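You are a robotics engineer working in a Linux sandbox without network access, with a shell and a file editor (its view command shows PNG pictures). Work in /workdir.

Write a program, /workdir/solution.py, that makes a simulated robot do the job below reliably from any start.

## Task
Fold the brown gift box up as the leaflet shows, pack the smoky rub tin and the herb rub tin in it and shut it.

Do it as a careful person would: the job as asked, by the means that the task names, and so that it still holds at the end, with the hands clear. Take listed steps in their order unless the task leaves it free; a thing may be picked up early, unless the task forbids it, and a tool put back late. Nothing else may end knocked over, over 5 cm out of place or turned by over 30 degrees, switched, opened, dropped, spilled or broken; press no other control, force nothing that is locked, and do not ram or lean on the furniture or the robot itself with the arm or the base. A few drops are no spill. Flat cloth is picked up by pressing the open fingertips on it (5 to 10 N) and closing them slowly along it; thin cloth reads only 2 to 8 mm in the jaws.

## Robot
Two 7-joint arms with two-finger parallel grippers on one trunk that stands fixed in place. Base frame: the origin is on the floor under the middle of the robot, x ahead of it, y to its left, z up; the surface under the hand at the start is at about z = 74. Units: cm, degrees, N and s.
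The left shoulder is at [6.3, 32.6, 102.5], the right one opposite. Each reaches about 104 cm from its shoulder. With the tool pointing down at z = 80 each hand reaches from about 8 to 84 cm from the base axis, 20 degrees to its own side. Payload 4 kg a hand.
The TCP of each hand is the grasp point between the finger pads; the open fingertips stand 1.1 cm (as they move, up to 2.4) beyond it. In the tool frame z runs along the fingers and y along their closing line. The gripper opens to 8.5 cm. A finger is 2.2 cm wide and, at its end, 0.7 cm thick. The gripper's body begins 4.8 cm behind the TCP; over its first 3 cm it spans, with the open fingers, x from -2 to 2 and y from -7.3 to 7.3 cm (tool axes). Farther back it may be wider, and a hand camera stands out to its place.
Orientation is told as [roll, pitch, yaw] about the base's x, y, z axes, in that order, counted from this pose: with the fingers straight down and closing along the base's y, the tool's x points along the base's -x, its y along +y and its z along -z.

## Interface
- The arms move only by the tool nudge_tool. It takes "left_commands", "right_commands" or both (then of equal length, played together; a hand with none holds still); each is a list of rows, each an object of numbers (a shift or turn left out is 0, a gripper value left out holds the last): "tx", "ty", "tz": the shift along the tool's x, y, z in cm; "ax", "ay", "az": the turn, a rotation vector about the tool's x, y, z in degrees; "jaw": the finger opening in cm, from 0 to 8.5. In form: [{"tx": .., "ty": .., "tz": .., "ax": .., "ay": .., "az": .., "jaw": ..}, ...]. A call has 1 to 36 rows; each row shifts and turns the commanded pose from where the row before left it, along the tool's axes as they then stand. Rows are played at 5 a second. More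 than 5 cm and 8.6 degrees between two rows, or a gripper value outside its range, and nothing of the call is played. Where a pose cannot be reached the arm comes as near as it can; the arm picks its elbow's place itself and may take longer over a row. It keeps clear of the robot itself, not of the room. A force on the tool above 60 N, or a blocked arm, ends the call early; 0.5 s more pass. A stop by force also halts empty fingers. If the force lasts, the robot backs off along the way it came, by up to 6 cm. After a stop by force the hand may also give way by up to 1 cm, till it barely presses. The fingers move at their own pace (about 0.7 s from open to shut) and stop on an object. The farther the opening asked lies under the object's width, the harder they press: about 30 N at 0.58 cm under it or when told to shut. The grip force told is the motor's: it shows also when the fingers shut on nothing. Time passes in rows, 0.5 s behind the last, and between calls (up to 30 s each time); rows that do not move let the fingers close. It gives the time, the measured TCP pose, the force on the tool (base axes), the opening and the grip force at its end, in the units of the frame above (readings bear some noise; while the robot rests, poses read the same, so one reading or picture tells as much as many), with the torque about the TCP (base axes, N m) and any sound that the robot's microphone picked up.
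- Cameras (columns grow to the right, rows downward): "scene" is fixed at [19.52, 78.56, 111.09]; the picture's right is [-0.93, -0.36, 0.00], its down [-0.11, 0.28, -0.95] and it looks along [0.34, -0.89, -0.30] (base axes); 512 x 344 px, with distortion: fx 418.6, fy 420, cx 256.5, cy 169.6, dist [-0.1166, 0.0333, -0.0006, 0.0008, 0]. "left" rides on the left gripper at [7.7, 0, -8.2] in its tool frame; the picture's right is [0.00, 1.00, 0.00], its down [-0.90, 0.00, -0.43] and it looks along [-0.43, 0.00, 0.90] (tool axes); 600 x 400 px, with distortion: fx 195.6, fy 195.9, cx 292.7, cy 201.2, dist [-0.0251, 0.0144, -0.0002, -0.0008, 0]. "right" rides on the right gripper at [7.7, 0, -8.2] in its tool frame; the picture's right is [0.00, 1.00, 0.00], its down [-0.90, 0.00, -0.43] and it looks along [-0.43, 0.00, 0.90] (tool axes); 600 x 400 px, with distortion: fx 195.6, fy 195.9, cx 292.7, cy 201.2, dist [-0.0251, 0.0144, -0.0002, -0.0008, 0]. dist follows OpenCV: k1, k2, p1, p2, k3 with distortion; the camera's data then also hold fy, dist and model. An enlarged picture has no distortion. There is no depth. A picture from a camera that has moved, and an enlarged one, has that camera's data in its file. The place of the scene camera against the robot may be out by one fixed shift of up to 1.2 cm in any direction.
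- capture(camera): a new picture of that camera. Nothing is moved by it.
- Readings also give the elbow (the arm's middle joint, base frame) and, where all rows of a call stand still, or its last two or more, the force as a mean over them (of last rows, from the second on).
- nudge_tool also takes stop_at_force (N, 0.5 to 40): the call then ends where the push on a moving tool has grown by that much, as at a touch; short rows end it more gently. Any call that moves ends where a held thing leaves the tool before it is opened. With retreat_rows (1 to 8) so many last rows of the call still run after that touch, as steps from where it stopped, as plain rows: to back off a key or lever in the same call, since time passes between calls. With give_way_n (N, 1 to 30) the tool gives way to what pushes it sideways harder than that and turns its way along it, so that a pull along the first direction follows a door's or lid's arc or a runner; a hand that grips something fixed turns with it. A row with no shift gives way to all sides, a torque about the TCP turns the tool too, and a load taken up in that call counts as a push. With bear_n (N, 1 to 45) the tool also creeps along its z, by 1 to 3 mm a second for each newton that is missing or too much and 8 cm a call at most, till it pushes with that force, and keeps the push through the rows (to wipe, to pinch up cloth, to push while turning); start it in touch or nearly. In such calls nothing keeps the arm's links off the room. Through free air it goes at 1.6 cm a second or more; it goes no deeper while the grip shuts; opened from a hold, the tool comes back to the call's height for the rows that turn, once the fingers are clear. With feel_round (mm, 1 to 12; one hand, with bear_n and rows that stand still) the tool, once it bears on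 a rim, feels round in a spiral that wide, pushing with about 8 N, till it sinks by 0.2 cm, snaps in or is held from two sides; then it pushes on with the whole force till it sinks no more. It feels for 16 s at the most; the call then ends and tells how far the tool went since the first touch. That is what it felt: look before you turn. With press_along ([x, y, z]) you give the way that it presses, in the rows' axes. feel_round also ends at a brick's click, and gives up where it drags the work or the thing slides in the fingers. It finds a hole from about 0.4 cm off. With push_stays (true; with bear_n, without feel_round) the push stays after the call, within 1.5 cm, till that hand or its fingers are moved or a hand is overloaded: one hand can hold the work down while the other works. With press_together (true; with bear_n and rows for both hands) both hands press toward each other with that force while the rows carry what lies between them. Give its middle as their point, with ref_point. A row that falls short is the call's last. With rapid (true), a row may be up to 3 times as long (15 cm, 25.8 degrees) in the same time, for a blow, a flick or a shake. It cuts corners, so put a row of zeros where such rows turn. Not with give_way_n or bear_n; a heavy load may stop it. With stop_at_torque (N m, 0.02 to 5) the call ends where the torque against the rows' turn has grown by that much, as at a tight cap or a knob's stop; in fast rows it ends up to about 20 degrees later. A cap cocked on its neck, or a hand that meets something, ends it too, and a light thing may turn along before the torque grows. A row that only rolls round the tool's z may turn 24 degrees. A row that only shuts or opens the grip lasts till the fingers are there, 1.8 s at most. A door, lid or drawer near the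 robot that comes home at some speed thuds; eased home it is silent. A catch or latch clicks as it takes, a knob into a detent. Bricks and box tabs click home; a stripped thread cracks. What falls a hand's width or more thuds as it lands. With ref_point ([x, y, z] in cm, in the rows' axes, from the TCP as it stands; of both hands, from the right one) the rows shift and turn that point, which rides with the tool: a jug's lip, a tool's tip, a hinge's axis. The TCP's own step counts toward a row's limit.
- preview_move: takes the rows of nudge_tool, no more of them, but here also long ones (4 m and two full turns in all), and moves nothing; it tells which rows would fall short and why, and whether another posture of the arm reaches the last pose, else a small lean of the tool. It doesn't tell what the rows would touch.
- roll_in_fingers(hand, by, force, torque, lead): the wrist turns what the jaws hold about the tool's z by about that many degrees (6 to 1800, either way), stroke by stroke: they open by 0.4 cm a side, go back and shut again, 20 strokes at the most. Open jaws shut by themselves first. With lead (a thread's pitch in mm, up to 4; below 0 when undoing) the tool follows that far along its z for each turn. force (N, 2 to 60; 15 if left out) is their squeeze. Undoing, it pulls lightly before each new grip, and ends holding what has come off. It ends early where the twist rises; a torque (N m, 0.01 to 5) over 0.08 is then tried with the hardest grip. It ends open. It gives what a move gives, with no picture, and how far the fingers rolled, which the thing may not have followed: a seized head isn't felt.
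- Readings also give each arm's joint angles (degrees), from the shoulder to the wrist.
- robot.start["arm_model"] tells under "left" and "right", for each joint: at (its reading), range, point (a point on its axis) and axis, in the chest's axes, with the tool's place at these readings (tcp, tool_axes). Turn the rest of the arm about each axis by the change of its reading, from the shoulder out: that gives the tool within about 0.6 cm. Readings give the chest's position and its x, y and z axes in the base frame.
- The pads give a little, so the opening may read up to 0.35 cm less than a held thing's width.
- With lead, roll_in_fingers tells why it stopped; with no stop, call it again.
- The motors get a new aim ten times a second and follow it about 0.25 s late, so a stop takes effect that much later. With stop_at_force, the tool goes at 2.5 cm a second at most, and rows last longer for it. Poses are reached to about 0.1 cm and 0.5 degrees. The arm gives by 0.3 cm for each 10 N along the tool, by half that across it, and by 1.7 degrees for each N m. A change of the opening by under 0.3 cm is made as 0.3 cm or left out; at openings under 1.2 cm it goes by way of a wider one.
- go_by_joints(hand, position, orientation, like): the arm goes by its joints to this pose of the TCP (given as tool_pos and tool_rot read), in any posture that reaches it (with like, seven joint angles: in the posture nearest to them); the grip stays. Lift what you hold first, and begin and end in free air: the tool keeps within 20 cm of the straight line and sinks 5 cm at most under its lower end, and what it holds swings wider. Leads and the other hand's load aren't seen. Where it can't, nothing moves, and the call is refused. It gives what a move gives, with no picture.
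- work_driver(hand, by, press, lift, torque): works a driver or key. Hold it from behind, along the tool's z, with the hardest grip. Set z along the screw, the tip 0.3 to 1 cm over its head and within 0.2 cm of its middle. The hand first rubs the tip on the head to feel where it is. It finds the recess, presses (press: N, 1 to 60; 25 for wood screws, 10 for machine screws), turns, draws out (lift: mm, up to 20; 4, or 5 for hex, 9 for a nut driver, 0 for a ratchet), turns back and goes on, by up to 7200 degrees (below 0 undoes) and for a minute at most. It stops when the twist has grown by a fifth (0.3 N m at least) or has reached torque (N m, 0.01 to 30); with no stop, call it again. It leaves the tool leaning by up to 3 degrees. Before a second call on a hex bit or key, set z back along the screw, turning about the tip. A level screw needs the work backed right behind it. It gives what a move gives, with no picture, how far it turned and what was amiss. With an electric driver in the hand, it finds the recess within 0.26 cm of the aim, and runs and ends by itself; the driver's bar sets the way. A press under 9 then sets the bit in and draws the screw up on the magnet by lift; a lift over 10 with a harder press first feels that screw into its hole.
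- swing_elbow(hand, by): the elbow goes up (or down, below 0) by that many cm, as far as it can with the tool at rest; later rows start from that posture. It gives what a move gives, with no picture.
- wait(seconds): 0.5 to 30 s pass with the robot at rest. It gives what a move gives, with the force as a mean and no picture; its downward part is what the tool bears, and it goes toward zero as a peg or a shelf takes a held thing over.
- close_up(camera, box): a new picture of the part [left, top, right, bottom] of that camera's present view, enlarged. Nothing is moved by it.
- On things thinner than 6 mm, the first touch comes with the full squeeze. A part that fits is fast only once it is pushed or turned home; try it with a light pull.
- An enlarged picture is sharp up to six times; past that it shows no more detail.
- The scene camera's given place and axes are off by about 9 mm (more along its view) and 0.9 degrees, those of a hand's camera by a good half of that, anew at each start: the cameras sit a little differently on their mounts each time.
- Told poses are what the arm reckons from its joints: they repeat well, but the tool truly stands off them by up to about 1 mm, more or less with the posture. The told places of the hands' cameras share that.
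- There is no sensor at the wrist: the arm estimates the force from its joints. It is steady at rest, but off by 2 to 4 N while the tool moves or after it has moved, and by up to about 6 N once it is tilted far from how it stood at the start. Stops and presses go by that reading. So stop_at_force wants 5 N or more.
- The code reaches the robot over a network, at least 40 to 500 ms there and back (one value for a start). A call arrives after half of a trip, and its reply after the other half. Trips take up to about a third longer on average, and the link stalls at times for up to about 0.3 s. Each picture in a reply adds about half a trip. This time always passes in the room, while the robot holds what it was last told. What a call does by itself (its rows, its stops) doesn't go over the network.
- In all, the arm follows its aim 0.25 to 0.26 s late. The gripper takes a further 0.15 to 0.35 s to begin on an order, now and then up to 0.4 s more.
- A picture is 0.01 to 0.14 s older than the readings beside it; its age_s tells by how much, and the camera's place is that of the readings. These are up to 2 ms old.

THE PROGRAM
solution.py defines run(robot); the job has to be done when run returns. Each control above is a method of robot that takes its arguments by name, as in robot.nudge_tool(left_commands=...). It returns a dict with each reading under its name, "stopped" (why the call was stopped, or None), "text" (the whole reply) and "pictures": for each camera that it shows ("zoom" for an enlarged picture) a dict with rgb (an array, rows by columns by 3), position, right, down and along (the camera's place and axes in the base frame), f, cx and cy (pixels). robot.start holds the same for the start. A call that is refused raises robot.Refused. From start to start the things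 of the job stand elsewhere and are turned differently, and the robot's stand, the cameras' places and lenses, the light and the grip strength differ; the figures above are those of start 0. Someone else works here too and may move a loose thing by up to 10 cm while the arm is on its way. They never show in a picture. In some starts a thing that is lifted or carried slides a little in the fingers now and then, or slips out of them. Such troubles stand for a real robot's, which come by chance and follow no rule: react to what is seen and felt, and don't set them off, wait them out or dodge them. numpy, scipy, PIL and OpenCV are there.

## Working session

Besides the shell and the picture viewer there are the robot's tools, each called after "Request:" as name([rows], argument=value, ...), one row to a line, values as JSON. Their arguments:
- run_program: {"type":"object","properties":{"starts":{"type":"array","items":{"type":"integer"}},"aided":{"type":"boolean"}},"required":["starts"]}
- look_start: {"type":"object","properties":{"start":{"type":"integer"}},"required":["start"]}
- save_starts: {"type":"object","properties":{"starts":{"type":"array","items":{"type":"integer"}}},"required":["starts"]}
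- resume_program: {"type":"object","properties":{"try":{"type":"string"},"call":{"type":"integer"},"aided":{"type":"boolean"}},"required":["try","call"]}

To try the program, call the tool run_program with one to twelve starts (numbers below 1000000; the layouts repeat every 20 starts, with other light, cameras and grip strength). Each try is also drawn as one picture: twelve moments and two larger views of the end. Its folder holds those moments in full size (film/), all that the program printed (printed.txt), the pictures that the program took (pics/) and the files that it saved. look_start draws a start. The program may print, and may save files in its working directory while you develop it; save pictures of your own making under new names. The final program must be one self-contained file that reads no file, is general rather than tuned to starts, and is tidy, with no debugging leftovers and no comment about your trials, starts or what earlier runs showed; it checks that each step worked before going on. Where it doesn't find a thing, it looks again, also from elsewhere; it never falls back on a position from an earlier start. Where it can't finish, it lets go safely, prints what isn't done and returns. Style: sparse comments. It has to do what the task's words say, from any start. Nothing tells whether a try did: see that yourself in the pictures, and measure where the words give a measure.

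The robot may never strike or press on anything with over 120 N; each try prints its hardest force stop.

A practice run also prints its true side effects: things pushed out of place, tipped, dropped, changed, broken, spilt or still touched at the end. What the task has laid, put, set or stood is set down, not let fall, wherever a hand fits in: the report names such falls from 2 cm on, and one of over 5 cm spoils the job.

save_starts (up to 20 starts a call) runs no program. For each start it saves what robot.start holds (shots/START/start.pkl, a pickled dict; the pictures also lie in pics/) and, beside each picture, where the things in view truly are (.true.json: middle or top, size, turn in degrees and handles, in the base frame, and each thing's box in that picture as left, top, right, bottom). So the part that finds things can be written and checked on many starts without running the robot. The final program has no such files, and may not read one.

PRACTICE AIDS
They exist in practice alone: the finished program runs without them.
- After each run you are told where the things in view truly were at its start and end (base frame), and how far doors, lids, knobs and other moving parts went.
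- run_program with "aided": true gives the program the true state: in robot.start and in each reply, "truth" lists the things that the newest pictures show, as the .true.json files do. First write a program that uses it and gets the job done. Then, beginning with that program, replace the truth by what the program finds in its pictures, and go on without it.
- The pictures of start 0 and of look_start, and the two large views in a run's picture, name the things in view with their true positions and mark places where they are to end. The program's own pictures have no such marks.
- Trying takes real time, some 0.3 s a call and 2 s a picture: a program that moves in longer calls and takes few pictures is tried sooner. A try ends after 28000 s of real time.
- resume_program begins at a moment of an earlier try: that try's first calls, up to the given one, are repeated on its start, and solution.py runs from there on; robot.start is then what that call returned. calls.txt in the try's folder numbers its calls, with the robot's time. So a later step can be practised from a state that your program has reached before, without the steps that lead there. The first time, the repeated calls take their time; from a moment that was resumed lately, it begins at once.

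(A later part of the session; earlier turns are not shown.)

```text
truly, at the start (base frame, cm): brown gift box middle [34.9, 15.3, 74.1], turned -124.0 degrees; smoky rub tin middle [27.2, 30.3, 75.2], turned 44.0 degrees; brown gift box inside top [35.2, 15.1, 74.3], turned -124.0 degrees; herb rub tin middle [38.5, -12.1, 75.2], turned 157.0 degrees; brown gift box right back ear middle [35.6, 2.5, 74.1], turned to 0.0 degrees (shut 90.0, open 0.0); brown gift box right lid wing middle [42.8, -1.1, 74.1], turned to 0.0 degrees (shut 90.0, open 0.0); brown gift box right outer wall middle [28.7, 6.1, 74.1], turned to -0.0 degrees (shut 90.0, open 0.0); brown gift box back wall middle [41.5, 10.9, 74.1], turned to -0.0 degrees (shut 90.0, open 0.0); brown gift box right wall top middle [27.0, 3.5, 74.1], turned to -0.0 degrees (shut 90.0, open 0.0); brown gift box lid middle [47.9, 6.5, 74.1], turned to -0.0 degrees (shut 90.0, open 0.0); brown gift box right inner wall middle [25.3, 1.0, 74.1], turned to -0.0 degrees (shut 90.0, open 0.0); brown gift box left inner wall middle [44.5, 29.5, 74.1], turned to -0.0 degrees (shut 90.0, open 0.0); brown gift box tuck flap middle [54.0, 2.4, 74.1], turned to -0.0 degrees (shut 90.0, open 0.0); brown gift box right front ear middle [22.7, 11.1, 74.1], turned to -0.0 degrees (shut 90.0, open 0.0); brown gift box left wall top middle [42.8, 27.0, 74.1], turned to -0.0 degrees (shut 90.0, open 0.0); brown gift box left lid wing middle [53.0, 14.1, 74.1], turned to 0.0 degrees (shut 90.0, open 0.0)
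truly, at the end (base frame, cm): brown gift box middle [49.1, -2.0, 74.1], turned -98.0 degrees; smoky rub tin middle [36.1, 40.8, 75.2], turned 44.0 degrees; brown gift box inside top [49.5, -2.0, 74.3], turned -98.0 degrees; herb rub tin middle [33.1, -17.9, 75.2], turned 158.0 degrees; brown gift box right lid wing middle [56.1, -12.3, 83.7], turned to 1.1 degrees (shut 90.0, open 0.0); brown gift box left lid wing middle [58.9, 5.9, 83.7], turned to 0.3 degrees (shut 90.0, open 0.0); brown gift box tuck flap middle [61.8, -3.9, 89.5], turned to 0.9 degrees (shut 90.0, open 0.0); brown gift box right inner wall middle [47.2, -14.9, 77.5], turned to 10.5 degrees (shut 90.0, open 0.0); brown gift box lid middle [57.5, -3.2, 83.6], turned to -34.1 degrees (shut 90.0, open 0.0); brown gift box left front ear middle [46.4, 6.9, 77.4], turned to 81.1 degrees (shut 90.0, open 0.0); brown gift box left back ear middle [53.5, 6.1, 76.9], turned to 72.9 degrees (shut 90.0, open 0.0); brown gift box right back ear middle [50.9, -10.7, 76.9], turned to 79.3 degrees (shut 90.0, open 0.0); brown gift box left inner wall middle [51.6, 15.0, 74.3], turned to 0.4 degrees (shut 90.0, open 0.0); brown gift box left wall top middle [51.2, 12.1, 74.2], turned to 1.0 degrees (shut 90.0, open 0.0); brown gift box right wall top middle [47.1, -15.6, 74.6], turned to 94.4 degrees (shut 90.0, open 0.0); brown gift box right front ear middle [43.8, -9.9, 77.4], turned to 74.6 degrees (shut 90.0, open 0.0)
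truly, parts that move: brown gift box right back ear turns from 90 (shut) to 0 (open) degrees: 0 at the start, -78.8 to 102.5 on the way, 79.3 at the end; brown gift box right lid wing turns from 90 (shut) to 0 (open) degrees: 0 at the start, 0 to 1.4 on the way, 1.1 at the end; brown gift box right outer wall turns from 90 (shut) to 0 (open) degrees: -0 at the start, -8.6 to 12 on the way, 0.9 at the end; brown gift box back wall turns from 90 (shut) to 0 (open) degrees: -0 at the start, -0 to 163.8 on the way, 87 at the end; brown gift box right wall top turns from 90 (shut) to 0 (open) degrees: -0 at the start, -0 to 157.9 on the way, 94.4 at the end; brown gift box lid turns from 90 (shut) to 0 (open) degrees: -0 at the start, -65.8 to 26.2 on the way, -34.1 at the end; brown gift box right inner wall turns from 90 (shut) to 0 (open) degrees: -0 at the start, -0 to 23.3 on the way, 10.5 at the end; brown gift box left inner wall turns from 90 (shut) to 0 (open) degrees: -0 at the start, -0 to 0.5 on the way, 0.4 at the end
Not done, from locking the right side wall on: it did not work in several tries

start 135: the program ran to its end; ended at 708 s after 277 calls; force stops 0; side effects: none; picture: runs/038_start135/film.png
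truly, at the start (base frame, cm): brown gift box middle [56.6, 11.6, 74.1], turned -126.0 degrees; smoky rub tin middle [29.2, 16.6, 75.2], turned -115.0 degrees; brown gift box inside top [56.9, 11.4, 74.3], turned -126.0 degrees; herb rub tin middle [72.3, -23.8, 75.2], turned -10.0 degrees; brown gift box front wall middle [50.2, 16.3, 74.1], turned to 0.0 degrees (shut 90.0, open 0.0); brown gift box left front ear middle [56.4, 24.4, 74.1], turned to -0.0 degrees (shut 90.0, open 0.0); brown gift box left outer wall middle [63.2, 20.5, 74.1], turned to -0.0 degrees (shut 90.0, open 0.0); brown gift box right front ear middle [44.3, 8.0, 74.1], turned to -0.0 degrees (shut 90.0, open 0.0); brown gift box left wall top middle [65.0, 23.0, 74.1], turned to -0.0 degrees (shut 90.0, open 0.0); brown gift box left inner wall middle [66.8, 25.4, 74.1], turned to -0.0 degrees (shut 90.0, open 0.0); brown gift box right outer wall middle [50.0, 2.7, 74.1], turned to -0.0 degrees (shut 90.0, open 0.0); brown gift box back wall middle [62.9, 6.9, 74.1], turned to -0.0 degrees (shut 90.0, open 0.0); brown gift box left back ear middle [68.9, 15.2, 74.1], turned to 0.0 degrees (shut 90.0, open 0.0); brown gift box right wall top middle [48.2, 0.2, 74.1], turned to -0.0 degrees (shut 90.0, open 0.0); brown gift box right back ear middle [56.7, -1.2, 74.1], turned to 0.0 degrees (shut 90.0, open 0.0); brown gift box right inner wall middle [46.4, -2.2, 74.1], turned to -0.0 degrees (shut 90.0, open 0.0)
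truly, at the end (base frame, cm): brown gift box middle [54.3, -6.0, 74.1], turned -98.0 degrees; smoky rub tin middle [55.1, 37.1, 75.2], turned -115.0 degrees; brown gift box inside top [54.6, -6.0, 74.3], turned -98.0 degrees; herb rub tin middle [67.1, -30.0, 75.2], turned -10.0 degrees; brown gift box right lid wing middle [62.2, -16.3, 83.6], turned to 1.2 degrees (shut 90.0, open 0.0); brown gift box left lid wing middle [64.6, 1.9, 83.5], turned to 0.2 degrees (shut 90.0, open 0.0); brown gift box right inner wall middle [53.0, -15.2, 80.0], turned to 71.8 degrees (shut 90.0, open 0.0); brown gift box right wall top middle [52.7, -17.7, 78.8], turned to 38.2 degrees (shut 90.0, open 0.0); brown gift box tuck flap middle [67.9, -7.8, 89.3], turned to 0.7 degrees (shut 90.0, open 0.0); brown gift box left back ear middle [58.8, 2.1, 77.1], turned to 75.4 degrees (shut 90.0, open 0.0); brown gift box left front ear middle [51.4, 3.0, 77.4], turned to 77.7 degrees (shut 90.0, open 0.0); brown gift box left inner wall middle [56.5, 11.1, 74.3], turned to 0.5 degrees (shut 90.0, open 0.0); brown gift box right back ear middle [56.5, -14.8, 77.1], turned to 78.2 degrees (shut 90.0, open 0.0); brown gift box lid middle [63.4, -7.2, 83.5], turned to -28.3 degrees (shut 90.0, open 0.0); brown gift box left wall top middle [56.1, 8.1, 74.2], turned to 1.0 degrees (shut 90.0, open 0.0); brown gift box right outer wall middle [52.9, -16.0, 76.3], turned to 50.6 degrees (shut 90.0, open 0.0)
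truly, parts that move: brown gift box front wall turns from 90 (shut) to 0 (open) degrees: 0 at the start, 0 to 123.2 on the way, 69.1 at the end; brown gift box left front ear turns from 90 (shut) to 0 (open) degrees: -0 at the start, -0.1 to 78.2 on the way, 77.7 at the end; brown gift box left outer wall turns from 90 (shut) to 0 (open) degrees: -0 at the start, -0 to 8.8 on the way, 0.6 at the end; brown gift box right front ear turns from 90 (shut) to 0 (open) degrees: -0 at the start, -0 to 89.9 on the way, 78.2 at the end; brown gift box left wall top turns from 90 (shut) to 0 (open) degrees: -0 at the start, -0 to 1.2 on the way, 1 at the end; brown gift box left inner wall turns from 90 (shut) to 0 (open) degrees: -0 at the start, -0 to 0.6 on the way, 0.5 at the end; brown gift box right outer wall turns from 90 (shut) to 0 (open) degrees: -0 at the start, -0 to 90.5 on the way, 50.6 at the end; brown gift box back wall turns from 90 (shut) to 0 (open) degrees: -0 at the start, -0 to 162.3 on the way, 80 at the end
Not done, from locking the right side wall on: it did not work in several tries

start 137: the program ran to its end; ended at 760 s after 307 calls; force stops 0; side effects: none; picture: runs/038_start137/film.png
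truly, at the start (base frame, cm): brown gift box middle [43.9, 5.0, 74.1], turned -88.0 degrees; smoky rub tin middle [46.5, 32.0, 75.2], turned -59.0 degrees; brown gift box inside top [44.3, 5.0, 74.3], turned -88.0 degrees; herb rub tin middle [39.4, -22.8, 75.2], turned -53.0 degrees; brown gift box left inner wall middle [43.3, 22.2, 74.1], turned to -0.0 degrees (shut 90.0, open 0.0); brown gift box left back ear middle [51.3, 15.5, 74.1], turned to 0.0 degrees (shut 90.0, open 0.0); brown gift box left lid wing middle [59.3, 14.7, 74.1], turned to 0.0 degrees (shut 90.0, open 0.0); brown gift box left wall top middle [43.4, 19.2, 74.1], turned to -0.0 degrees (shut 90.0, open 0.0); brown gift box left outer wall middle [43.5, 16.1, 74.1], turned to -0.0 degrees (shut 90.0, open 0.0); brown gift box right inner wall middle [44.4, -12.2, 74.1], turned to -0.0 degrees (shut 90.0, open 0.0); brown gift box right wall top middle [44.3, -9.2, 74.1], turned to -0.0 degrees (shut 90.0, open 0.0); brown gift box right outer wall middle [44.2, -6.1, 74.1], turned to -0.0 degrees (shut 90.0, open 0.0); brown gift box right front ear middle [36.4, -5.5, 74.1], turned to -0.0 degrees (shut 90.0, open 0.0); brown gift box right back ear middle [51.9, -5.0, 74.1], turned to 0.0 degrees (shut 90.0, open 0.0); brown gift box left front ear middle [35.8, 15.0, 74.1], turned to -0.0 degrees (shut 90.0, open 0.0); brown gift box lid middle [59.5, 5.5, 74.1], turned to -0.0 degrees (shut 90.0, open 0.0)
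truly, at the end (base frame, cm): brown gift box middle [47.9, -1.3, 74.1], turned -98.0 degrees; smoky rub tin middle [59.1, 32.0, 75.2], turned -59.0 degrees; brown gift box inside top [48.3, -1.3, 74.3], turned -98.0 degrees; herb rub tin middle [33.0, -19.3, 75.2], turned -53.0 degrees; brown gift box right lid wing middle [55.9, -11.6, 83.5], turned to 1.1 degrees (shut 90.0, open 0.0); brown gift box left lid wing middle [58.4, 6.6, 83.5], turned to 0.1 degrees (shut 90.0, open 0.0); brown gift box right inner wall middle [46.6, -10.5, 80.0], turned to 72.2 degrees (shut 90.0, open 0.0); brown gift box right wall top middle [46.3, -13.0, 78.8], turned to 37.7 degrees (shut 90.0, open 0.0); brown gift box tuck flap middle [61.7, -3.2, 89.2], turned to 0.2 degrees (shut 90.0, open 0.0); brown gift box left back ear middle [52.6, 6.8, 77.1], turned to 74.0 degrees (shut 90.0, open 0.0); brown gift box left front ear middle [45.1, 7.5, 77.4], turned to 81.2 degrees (shut 90.0, open 0.0); brown gift box right back ear middle [50.2, -10.1, 77.1], turned to 77.9 degrees (shut 90.0, open 0.0); brown gift box lid middle [57.1, -2.5, 83.4], turned to -28.6 degrees (shut 90.0, open 0.0); brown gift box left inner wall middle [50.3, 15.8, 74.3], turned to 0.7 degrees (shut 90.0, open 0.0); brown gift box right outer wall middle [46.5, -11.3, 76.3], turned to 50.6 degrees (shut 90.0, open 0.0); brown gift box left wall top middle [49.9, 12.8, 74.2], turned to 1.0 degrees (shut 90.0, open 0.0)
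truly, parts that move: brown gift box left inner wall turns from 90 (shut) to 0 (open) degrees: -0 at the start, -0 to 0.9 on the way, 0.7 at the end; brown gift box left back ear turns from 90 (shut) to 0 (open) degrees: 0 at the start, -73.9 to 74.3 on the way, 74 at the end; brown gift box left lid wing turns from 90 (shut) to 0 (open) degrees: 0 at the start, 0 to 0.2 on the way, 0.1 at the end; brown gift box left wall top turns from 90 (shut) to 0 (open) degrees: -0 at the start, -0 to 1.7 on the way, 1 at the end; brown gift box left outer wall turns from 90 (shut) to 0 (open) degrees: -0 at the start, -0 to 8.3 on the way, 0.6 at the end; brown gift box right inner wall turns from 90 (shut) to 0 (open) degrees: -0 at the start, -0 to 121.7 on the way, 72.2 at the end; brown gift box right wall top turns from 90 (shut) to 0 (open) degrees: -0 at the start, -0 to 68.7 on the way, 37.7 at the end; brown gift box right outer wall turns from 90 (shut) to 0 (open) degrees: -0 at the start, -0 to 90.5 on the way, 50.6 at the end
Not done, from locking the right side wall on: it did not work in several tries

start 139: the program ran to its end; ended at 748 s after 295 calls; force stops 0; side effects: none; picture: runs/038_start139/film.png
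truly, at the start (base frame, cm): brown gift box middle [40.8, -17.5, 74.1], turned -56.0 degrees; smoky rub tin middle [29.0, 22.0, 75.2], turned -92.0 degrees; brown gift box inside top [41.1, -17.3, 74.3], turned -56.0 degrees; herb rub tin middle [28.7, -41.3, 75.2], turned 78.0 degrees; brown gift box right inner wall middle [50.3, -31.8, 74.1], turned to -0.0 degrees (shut 90.0, open 0.0); brown gift box right wall top middle [48.7, -29.3, 74.1], turned to -0.0 degrees (shut 90.0, open 0.0); brown gift box left back ear middle [41.6, -4.7, 74.1], turned to 0.0 degrees (shut 90.0, open 0.0); brown gift box left wall top middle [32.9, -5.7, 74.1], turned to -0.0 degrees (shut 90.0, open 0.0); brown gift box left inner wall middle [31.3, -3.2, 74.1], turned to -0.0 degrees (shut 90.0, open 0.0); brown gift box right front ear middle [40.0, -30.3, 74.1], turned to -0.0 degrees (shut 90.0, open 0.0); brown gift box left outer wall middle [34.6, -8.3, 74.1], turned to -0.0 degrees (shut 90.0, open 0.0); brown gift box right outer wall middle [47.0, -26.7, 74.1], turned to -0.0 degrees (shut 90.0, open 0.0); brown gift box left lid wing middle [48.7, -1.1, 74.1], turned to 0.0 degrees (shut 90.0, open 0.0); brown gift box left front ear middle [28.7, -13.3, 74.1], turned to -0.0 degrees (shut 90.0, open 0.0); brown gift box back wall middle [47.4, -13.1, 74.1], turned to -0.0 degrees (shut 90.0, open 0.0); brown gift box right back ear middle [52.9, -21.7, 74.1], turned to 0.0 degrees (shut 90.0, open 0.0)
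truly, at the end (base frame, cm): brown gift box middle [48.6, -1.0, 74.1], turned -97.0 degrees; smoky rub tin middle [33.0, 19.1, 75.2], turned -92.0 degrees; brown gift box inside top [49.0, -1.0, 74.3], turned -97.0 degrees; herb rub tin middle [35.1, -44.2, 75.2], turned 78.0 degrees; brown gift box right lid wing middle [56.7, -11.3, 83.5], turned to 1.2 degrees (shut 90.0, open 0.0); brown gift box left lid wing middle [59.0, 7.0, 83.5], turned to 0.2 degrees (shut 90.0, open 0.0); brown gift box right inner wall middle [47.4, -10.3, 80.0], turned to 72.8 degrees (shut 90.0, open 0.0); brown gift box right wall top middle [47.1, -12.7, 78.8], turned to 36.4 degrees (shut 90.0, open 0.0); brown gift box tuck flap middle [62.5, -2.7, 89.1], turned to 0.4 degrees (shut 90.0, open 0.0); brown gift box left back ear middle [53.1, 7.2, 77.1], turned to 72.5 degrees (shut 90.0, open 0.0); brown gift box right back ear middle [51.0, -9.8, 77.1], turned to 77.6 degrees (shut 90.0, open 0.0); brown gift box left front ear middle [45.6, 7.7, 77.4], turned to 83.0 degrees (shut 90.0, open 0.0); brown gift box lid middle [57.8, -2.1, 83.4], turned to -28.6 degrees (shut 90.0, open 0.0); brown gift box left inner wall middle [50.7, 16.1, 74.3], turned to 0.4 degrees (shut 90.0, open 0.0); brown gift box right outer wall middle [47.3, -11.0, 76.3], turned to 50.6 degrees (shut 90.0, open 0.0); brown gift box left wall top middle [50.3, 13.1, 74.2], turned to 1.0 degrees (shut 90.0, open 0.0)
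truly, parts that move: brown gift box right inner wall turns from 90 (shut) to 0 (open) degrees: -0 at the start, -0 to 122.4 on the way, 72.8 at the end; brown gift box right wall top turns from 90 (shut) to 0 (open) degrees: -0 at the start, -0 to 66.7 on the way, 36.4 at the end; brown gift box left back ear turns from 90 (shut) to 0 (open) degrees: 0 at the start, -71.5 to 72.8 on the way, 72.5 at the end; brown gift box left wall top turns from 90 (shut) to 0 (open) degrees: -0 at the start, -0 to 1.4 on the way, 1 at the end; brown gift box left inner wall turns from 90 (shut) to 0 (open) degrees: -0 at the start, -0 to 0.5 on the way, 0.4 at the end; brown gift box right front ear turns from 90 (shut) to 0 (open) degrees: -0 at the start, -0.1 to 90 on the way, 77.5 at the end; brown gift box left outer wall turns from 90 (shut) to 0 (open) degrees: -0 at the start, -0 to 9.1 on the way, 0.6 at the end; brown gift box right outer wall turns from 90 (shut) to 0 (open) degrees: -0 at the start, -0 to 90.5 on the way, 50.6 at the end
Not done, from locking the right side wall on: it did not work in several tries
```

```bash
cd /workdir; ls; wc -l src/*.py dev/*.py
```

```text
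dev
pics
runs
shots
solution.py
src
start0
tmp
   305 src/a_core.py
    83 src/b_card.py
   236 src/c_eyes.py
   140 src/d_moves.py
    96 src/e_sides.py
   155 src/f_lid.py
   153 src/g_plan.py
   366 src/h_job.py
   168 dev/aid.py
    26 dev/e1.py
    32 dev/e2.py
    51 dev/e3.py
    19 dev/e4.py
    15 dev/e5.py
    25 dev/fake.py
    25 dev/ik.py
   113 dev/lib.py
    10 dev/loc.py
     1 dev/over.py
    22 dev/rep.py
    24 dev/resume.py
    15 dev/sheet.py
   229 dev/sim.py
   221 dev/sim_old.py
    14 dev/smoke.py
    41 dev/st1.py
    62 dev/st2.py
    49 dev/st3.py
    71 dev/st4.py
    21 dev/vis.py
    25 dev/x1.py
    31 dev/x2.py
    16 dev/x3.py
    15 dev/x4.py
    13 dev/x5.py
    13 dev/x6.py
     3 dev/y1.py
  2904 total
```

```bash
cd /workdir; cat src/a_core.py src/b_card.py
```

```text
"""Folds the gift box as its leaflet shows, packs the two rub tins and shuts it."""
import itertools
import math
import re
from typing import NamedTuple

import cv2
import numpy as np
from scipy import ndimage, optimize, spatial
from scipy.spatial.transform import Rotation

HANDS = ('left', 'right')
SIDE = {'left': -1, 'right': 1}
OTHER = {'left': 'right', 'right': 'left'}
X, Y, Z = np.eye(3)
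DOWN = np.diag([-1.0, 1.0, -1.0])
TABLE = 74.0
CARD = 0.3
PAD = 0.75
OPEN = 8.5
JAW_STEP = 0.31
FAST, EASY, SLOW, CREEP = 4.0, 1.5, 0.7, 0.35  # cm a row


class Failed(Exception):
    pass


def sin(degrees):
    return math.sin(math.radians(degrees))


def cos(degrees):
    return math.cos(math.radians(degrees))


def unit(v):
    return np.asarray(v, float) / np.linalg.norm(v)


def turn(axis, degrees):
    return cv2.Rodrigues(unit(axis) * math.radians(degrees))[0]


def rotvec(R):
    return Rotation.from_matrix(R).as_rotvec()


def wrap(degrees):
    return (degrees + 180) % 360 - 180


def finger_length(jaw):
    return float(np.interp(jaw, [0, 2, 4, 6, 7.5, 8.5], [2.36, 2.36, 2.21, 1.86, 1.46, 1.08]))


class Pose(NamedTuple):
    """A hand's pose, by the point midway between its fingertips, and the pace of the way there."""
    tip: np.ndarray
    R: np.ndarray
    jaw: float
    step: float = FAST

    @property
    def tcp(self):
        return self.tip - self.R[:, 2] * finger_length(self.jaw)

    def but(self, shift=0, **changes):
        return self._replace(tip=self.tip + shift, **changes)

    def backed(self, by, **changes):
        return self.but(-self.R[:, 2] * by, **changes)


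class Frame(NamedTuple):
    """The box's frame: x to its right, y to its lid, z up from the table. side = -1 mirrors x."""
    x: float
    y: float
    yaw: float
    z: float = TABLE
    side: int = 1

    def of(self, hand):
        return self._replace(side=SIDE[hand])

    def vector(self, v):
        return turn(Z, self.yaw) @ (np.asarray(v, float) * (self.side, 1, 1))

    def point(self, p):
        return self.vector(p) + (self.x, self.y, self.z)

    def local(self, p):
        return turn(Z, -self.yaw) @ (np.asarray(p, float) - (self.x, self.y, self.z)) * (self.side, 1, 1)

    def pose(self, tip, up, camera, jaw, step=FAST):
        """up runs from the fingertips to the wrist; camera is the side that the camera stands on."""
        z = -unit(self.vector(up))
        y = unit(np.cross(z, self.vector(camera)))
        return Pose(self.point(tip), np.column_stack([np.cross(y, z), y, z]), jaw, step)


def blend(a, b, t):
    return Pose(a.tip + (b.tip - a.tip) * t, a.R @ cv2.Rodrigues(rotvec(a.R.T @ b.R) * t)[0], a.jaw + (b.jaw - a.jaw) * t, b.step)


def between(a, b):
    """Rows from a to b at b's pace."""
    length = max(np.linalg.norm(b.tip - a.tip), np.linalg.norm(b.tcp - a.tcp), abs(b.jaw - a.jaw) / 2)
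    swing = np.degrees(np.linalg.norm(rotvec(a.R.T @ b.R)))
    n = max(1, math.ceil(length / b.step - 0.01), math.ceil(swing / np.clip(7 * b.step, 3, 8.4) - 0.01))
    return [blend(a, b, t) for t in np.arange(1, n + 1) / n]


def rows_along(start, waypoints):
    rows = []
    for pose in waypoints:
        rows += between(rows[-1] if rows else start, pose)
    return rows


def hand_spheres(pose):
    """Centres and radii of spheres that cover a hand."""
    parts = [(0, 0, -10, 4), (0, 0, -15, 4.4), (0, 0, -22, 4.6), (0, 0, -30, 4.6), (7.9, 0, -11.9, 2.3), (-5.2, 0, -12.4, 2.4)]
    for s in (-1, 1):
        half = pose.jaw / 2
        parts += [(0, s * (half + 0.4), -1, 1.2), (0, s * (half + 1.5), -4.6, 1.6), (0, s * (4.8 + half / 4), -8.8, 1.6), (6, 3 * s, -18.4, 2.3)]
    parts = np.array(parts)
    return pose.tip + parts[:, :3] @ pose.R.T, parts[:, 3]


def joined(*parts):
    return [np.concatenate(column) for column in zip(*parts)]


def clearance(some, others):
    (p, r), (q, s) = some, others
    return float((np.linalg.norm(p[:, None] - q, axis=2) - r[:, None] - s).min())


class Linkage:
    """One arm's joints, to tell which poses it reaches and in what posture."""
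    EASY_POSTURE = np.array([-8, 30, -42, 82, 20, 76, 145.0])

    def __init__(self, model, chest):
        self.at, self.limits = np.array(model['at']), np.array(model['range'])
        self.points, self.axes = np.array(model['point']) + chest, np.array([unit(a) for a in model['axis']])
        self.tcp, self.R = np.array(model['tcp']) + chest, np.array(model['tool_axes']).T
        self.handedness = np.sign(self.axes[6] @ self.R[:, 2])

    def forward(self, q):
        R, t, points, axes = np.eye(3), np.zeros(3), [], []
        for p, a, angle in zip(self.points, self.axes, q - self.at):
            points.append(R @ p + t)
            axes.append(R @ a)
            M = turn(a, angle)
            t, R = t + R @ (p - M @ p), R @ M
        return R @ self.tcp + t, R @ self.R, np.array(points), np.array(axes)

    def solve(self, pose, q=None):
        """Joint angles for a pose, reached from q or afresh, and the degrees that are left to the nearest limit."""
        fresh = q is None
        q = (self.EASY_POSTURE if fresh else q).copy()
        for _ in range(60):
            tcp, R, points, axes = self.forward(q)
            error = np.r_[(pose.tcp - tcp) / 30, rotvec(pose.R @ R.T)]
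            if np.linalg.norm(error) < 0.003:
                break
            J = np.r_[np.cross(axes, tcp - points).T / 30, axes.T]
            change = np.degrees(J.T @ np.linalg.solve(J @ J.T + 0.002 * np.eye(6), error))
            q += change * min(1, 20 / np.abs(change[:6]).max())
        else:
            return q, -100.0
        if fresh and q[5] < 0:
            q = self.solve(pose, np.r_[q[:4], wrap(q[4] + 180), -q[5], q[6] + 180])[0]
        if fresh:
            q[6] = wrap(q[6])
        room = np.minimum(q - self.limits[:, 0], self.limits[:, 1] - q)
        room[3] = min(room[3], q[3] - 20)
        return q, float(room.min())

    def spheres(self, q):
        joints = self.forward(q)[2]
        return np.concatenate([np.linspace(joints[i], joints[i + 2], 8) for i in (1, 3)]), np.full(16, 5.5)

    def room(self, poses):
        q, least = None, math.inf
        for pose in poses:
            q, room = self.solve(pose, q)
            least = min(least, room)
        return least


class Arms:
    def __init__(self, robot):
        self.robot = robot
        self.reading = robot.start
        self.linkage = {hand: Linkage(robot.start['arm_model'][hand], robot.start['chest position']) for hand in HANDS}
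        self.aim = {hand: self.measured(hand) for hand in HANDS}
        self.wanted = dict(self.aim)
        self.jaw = dict.fromkeys(HANDS, math.inf)
        self.heard = ''

    def measured(self, hand, jaw=None):
        R = Rotation.from_euler('xyz', self.reading[hand + '_tool_rot'], degrees=True).as_matrix() @ DOWN
        jaw = float(np.clip(self.width(hand), 0, OPEN)) if jaw is None else jaw
        return Pose(np.array(self.reading[hand + '_tool_pos']) + R[:, 2] * finger_length(jaw), R, jaw)

    def width(self, hand):
        return self.reading[hand + '_grip_width']

    def force(self, hand):
        return np.array(self.reading[hand + '_ft_force'])

    def spheres(self):
        """Centres and radii of spheres that cover both arms."""
        return joined(*[hand_spheres(self.measured(hand)) for hand in HANDS],
                      *[self.linkage[hand].spheres(np.array(self.reading[hand + '_joint angles'])) for hand in HANDS])

    def note(self, reply):
        self.reading = reply
        self.heard += str(reply.get('heard', ''))

    def commands(self, hand, rows):
        last, commands = self.aim[hand], []
        jaws = [0.0 if pose.jaw < JAW_STEP else round(min(float(pose.jaw), OPEN), 3) for pose in rows]
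        for pose, jaw in zip(rows, jaws):
            values = [*last.R.T @ (pose.tcp - last.tcp), *np.degrees(rotvec(last.R.T @ pose.R))]
            commands.append({key: round(float(v), 4) for key, v in zip(('tx', 'ty', 'tz', 'ax', 'ay', 'az'), values)})
            jaw = jaws[-1] if abs(jaw - jaws[-1]) < JAW_STEP else jaw
            if abs(jaw - self.jaw[hand]) >= JAW_STEP:
                commands[-1]['jaw'] = self.jaw[hand] = jaw
            last = pose
        return commands

    def move(self, paths, stop_at_force=None):
        """Plays the hands' waypoints together. Returns False if a touch ended the move."""
        rows = {hand: rows_along(self.aim[hand], path) for hand, path in paths.items()}
        self.wanted.update({hand: path[-1] for hand, path in paths.items()})
        options = {'stop_at_force': stop_at_force} if stop_at_force else {}
        for _ in range(40):
            for hand in HANDS:
                if not rows.get(hand) and self.aim[hand] is not self.wanted[hand]:
                    rows[hand] = between(self.aim[hand], self.wanted[hand])
            rows = {hand: r for hand, r in rows.items() if r}
            if not rows:
                return True
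            n = min(36, max(map(len, rows.values())))
            batch = {hand: (r + r[-1:] * n)[:n] for hand, r in rows.items()}
            self.note(self.robot.nudge_tool(**{hand + '_commands': self.commands(hand, r) for hand, r in batch.items()}, **options))
            short = {key.split()[0]: text for key, text in self.reading.items() if 'out of reach' in key}
            stop = self.reading['stopped'] or ' '.join(short.values())
            if not stop:
                for hand in batch:
                    rows[hand] = rows[hand][n:]
                    self.aim[hand] = batch[hand][-1] if rows[hand] else self.wanted[hand]
                continue
            # A stop sets both hands' aims to where they stand.
            self.jaw.update(dict.fromkeys(batch, math.inf))
            row = min(int(re.search(r'row (\d+)|$', stop).group(1) or n), n) - 1
            for hand in HANDS:
                self.aim[hand] = self.measured(hand, batch[hand][row].jaw if hand in batch else self.aim[hand].jaw)
            near = short and all(math.dist(self.aim[hand].tip, batch[hand][row].tip) < 4 for hand in short if hand in batch)
            if not near and 'left the tool' not in stop:
                self.wanted.update({hand: self.aim[hand] for hand in paths})
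                if stop_at_force and not short:
                    return False
                raise Failed('the arm was stopped: ' + stop)
            rows = {hand: rows_along(self.aim[hand], r[row + 1:] if near else r[min(row, len(r) - 1):]) for hand, r in rows.items()}
            self.wanted.update({hand: self.aim[hand] for hand in short if not rows.get(hand)})
        raise Failed('the arm kept stopping')

    def go(self, hand, *waypoints, **options):
        return self.move({hand: waypoints}, **options)

    def rise(self, hand, height):
        here = self.aim[hand]
        if here.tip[2] < TABLE + height - 0.1:
            self.go(hand, here.but(Z * (TABLE + height - here.tip[2]), step=FAST))

    def travel(self, hand, pose, height=14, slack=100):
        """Goes through free air to a pose by way of this height over the table, in an easy posture and with the wrist unwound."""
        if math.dist(self.measured(hand).tcp, self.aim[hand].tcp) > 1:
            self.aim[hand] = self.wanted[hand] = self.measured(hand, self.aim[hand].jaw)
        linkage, over = self.linkage[hand], pose.but(Z * max(0, TABLE + height - pose.tip[2]), step=FAST)
        self.rise(hand, height)
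        easy, q = linkage.solve(over)[0], np.array(self.reading[hand + '_joint angles'])
        for row in between(self.aim[hand], over):
            q = linkage.solve(row, q)[0]
        if np.abs(q - easy)[:6].max() > slack and self.swing(hand, over, easy):
            return self.go(hand, self.aim[hand].but(jaw=pose.jaw), pose)
        spin = (wrap(q[6]) - q[6]) * linkage.handedness
        way = [blend(self.aim[hand], over, t) for t in (1 / 3, 2 / 3, 1)]
        return self.go(hand, *[p.but(R=p.R @ turn(Z, spin * (i + 1) / 3)) for i, p in enumerate(way)], pose)

    def swing(self, hand, pose, posture):
        """Goes by the joints to this posture, over the pose. Returns False if the arm finds no way."""
        self.rise(hand, max(pose.tip[2] - TABLE, 20))
        pose = pose.but(Z * max(0, TABLE + 20 - pose.tip[2]), jaw=self.aim[hand].jaw)
        angles = Rotation.from_matrix(pose.R @ DOWN).as_euler('xyz', degrees=True)
        try:
            self.note(self.robot.go_by_joints(hand=hand, position=pose.tcp.tolist(), orientation=angles.tolist(), like=posture.tolist()))
        except self.robot.Refused:
            return False
        self.aim[hand] = self.wanted[hand] = self.measured(hand, pose.jaw)
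        return True


# The blank, in its own frame.
HALF_DEPTH = 5.15
WALL, LID = 5.5, 9.95
EAR_X, SIDE_X, WING_X = 8.0, 8.32, 7.2
FRONT, BACK = -1, 1
TIN_RADIUS, TIN_HEIGHT = 2.55, 2.4


def cut_panels():
    """Each panel's parent and outline. An outline starts and ends at the ends of the panel's crease."""
    wide = lambda half: half + [(-x, y) for x, y in half[::-1]]
    deep = lambda half: half + [(x, -y) for x, y in half[::-1]]
    panels = {'floor': (None, wide([(SIDE_X, -HALF_DEPTH), (SIDE_X, HALF_DEPTH)])),
              'front wall': ('floor', wide([(8, -5.15), (8, -10.65), (1, -10.65), (0.7, -9.95), (0.01, -9.65)])),
              'back wall': ('floor', wide([(8, 5.15), (8, 10.65)])),
              'lid': ('back wall', wide([(7.2, 10.65), (7.2, 20.6)])),
              'tuck': ('lid', wide([(6.65, 20.6), (6.65, 23.2), (6.3, 24.4), (5.6, 25.1), (4.5, 25.4)]))}
    ear = [(8, 5.45), (12.25, 5.45), (12.65, 5.85), (12.65, 8.9), (10.15, 10.3), (8, 10.45)]
    wing = [(7.2, 10.95), (7.9, 11.05), (8.65, 11.4), (9.4, 12), (10.2, 12.85), (11, 13.95), (11.7, 15.15), (11.7, 18.45), (7.2, 20)]
    for hand in HANDS:
        for name, parent, outline in (('outer wall', 'floor', deep([(SIDE_X, 5.3), (13.83, 5.3)])),
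                                      ('wall top', f'{hand} outer wall', deep([(13.83, 4.93), (14.52, 4.93)])),
                                      ('inner wall', f'{hand} wall top', deep([(14.52, 4.9), (19.75, 4.65), (19.75, 1), (20.05, 1)])),
                                      ('front ear', 'front wall', [(x, -y) for x, y in ear]),
                                      ('back ear', 'back wall', ear), ('wing', 'lid', wing)):
            panels[f'{hand} {name}'] = parent, [(x * SIDE[hand], y) for x, y in outline]
    return {name: (parent, np.array([(x, y, CARD / 2) for x, y in outline])) for name, (parent, outline) in panels.items()}


PANELS = cut_panels()


def within(outline, points):
    """Which points lie within a flat outline."""
    a, b = outline[:, None], np.roll(outline, -1, 0)[:, None]
    x, y = points[:, 0], points[:, 1]
    spans = (a[..., 1] > y) != (b[..., 1] > y)
    crossing = a[..., 0] + (y - a[..., 1]) * (b[..., 0] - a[..., 0]) / (b[..., 1] - a[..., 1] + 1e-9)
    return (spans & (x < crossing)).sum(0) % 2 == 1


def edge_points(outline, spacing=0.5):
    """Points along an outline, with the way out of it."""
    points, outward = [], []
    winding = np.sign(np.cross(outline, np.roll(outline, -1, 0))[:, 2].sum())
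    for a, b in zip(outline, np.roll(outline, -1, 0)):
        n = round(np.linalg.norm(b - a) / spacing)
        points += [a + (b - a) * (i + 0.5) / n for i in range(n)]
        outward += [np.cross(unit(b - a), Z) * winding] * n
    return np.array(points), np.array(outward)


EDGES = {name: edge_points(outline) for name, (_, outline) in PANELS.items()}


class Card:
    """The blank with its creases folded by these angles, in the box's frame."""

    def __init__(self, folds):
        self.places = {'floor': (np.eye(3), np.zeros(3))}
        for name, (parent, outline) in list(PANELS.items())[1:]:
            axis, (R, t) = outline[-1] - outline[0], self.places[parent]
            M = turn(axis, folds.get(name, 0) * np.sign(np.cross(axis, outline.mean(0) - outline[0])[2]))
            self.places[name] = R @ M, t + R @ (outline[0] - M @ outline[0])
        parts = [(EDGES[name][0] @ R.T + t, EDGES[name][1] @ R.T, np.tile(R[:, 2], (len(EDGES[name][0]), 1))) for name, (R, t) in self.places.items()]
        self.points, self.outward, self.normals = joined(*parts)
        self.names = np.concatenate([[name] * len(EDGES[name][0]) for name in self.places])

    def edges(self, eye):
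        """The edges as they show from this point, their directions, and which of them are in sight."""
        toward = eye - self.points
        face = -np.sign((toward * self.normals).sum(1) * (toward * self.outward).sum(1))
        seen = np.ones(len(self.points), bool)
        for name, (R, t) in self.places.items():
            outline, others = PANELS[name][1], self.names != name
            beside, origin = (self.points + self.outward * 0.45 - t) @ R, (eye - t) @ R
            seen &= ~(others & (np.abs(beside[:, 2] - CARD / 2) < 0.15) & (np.abs(self.normals @ R[:, 2]) > 0.9) & within(outline, beside))
            own = (self.points + self.outward * 0.1 - t) @ R
            share = (own[:, 2] - CARD / 2) / (own[:, 2] - origin[2] + 1e-9)
            seen &= ~(others & (share > 0.002) & (share < 1) & within(outline, own + (origin - own) * share[:, None]))
        return self.points + self.normals * face[:, None] * CARD / 2, np.cross(self.normals, self.outward), seen
```

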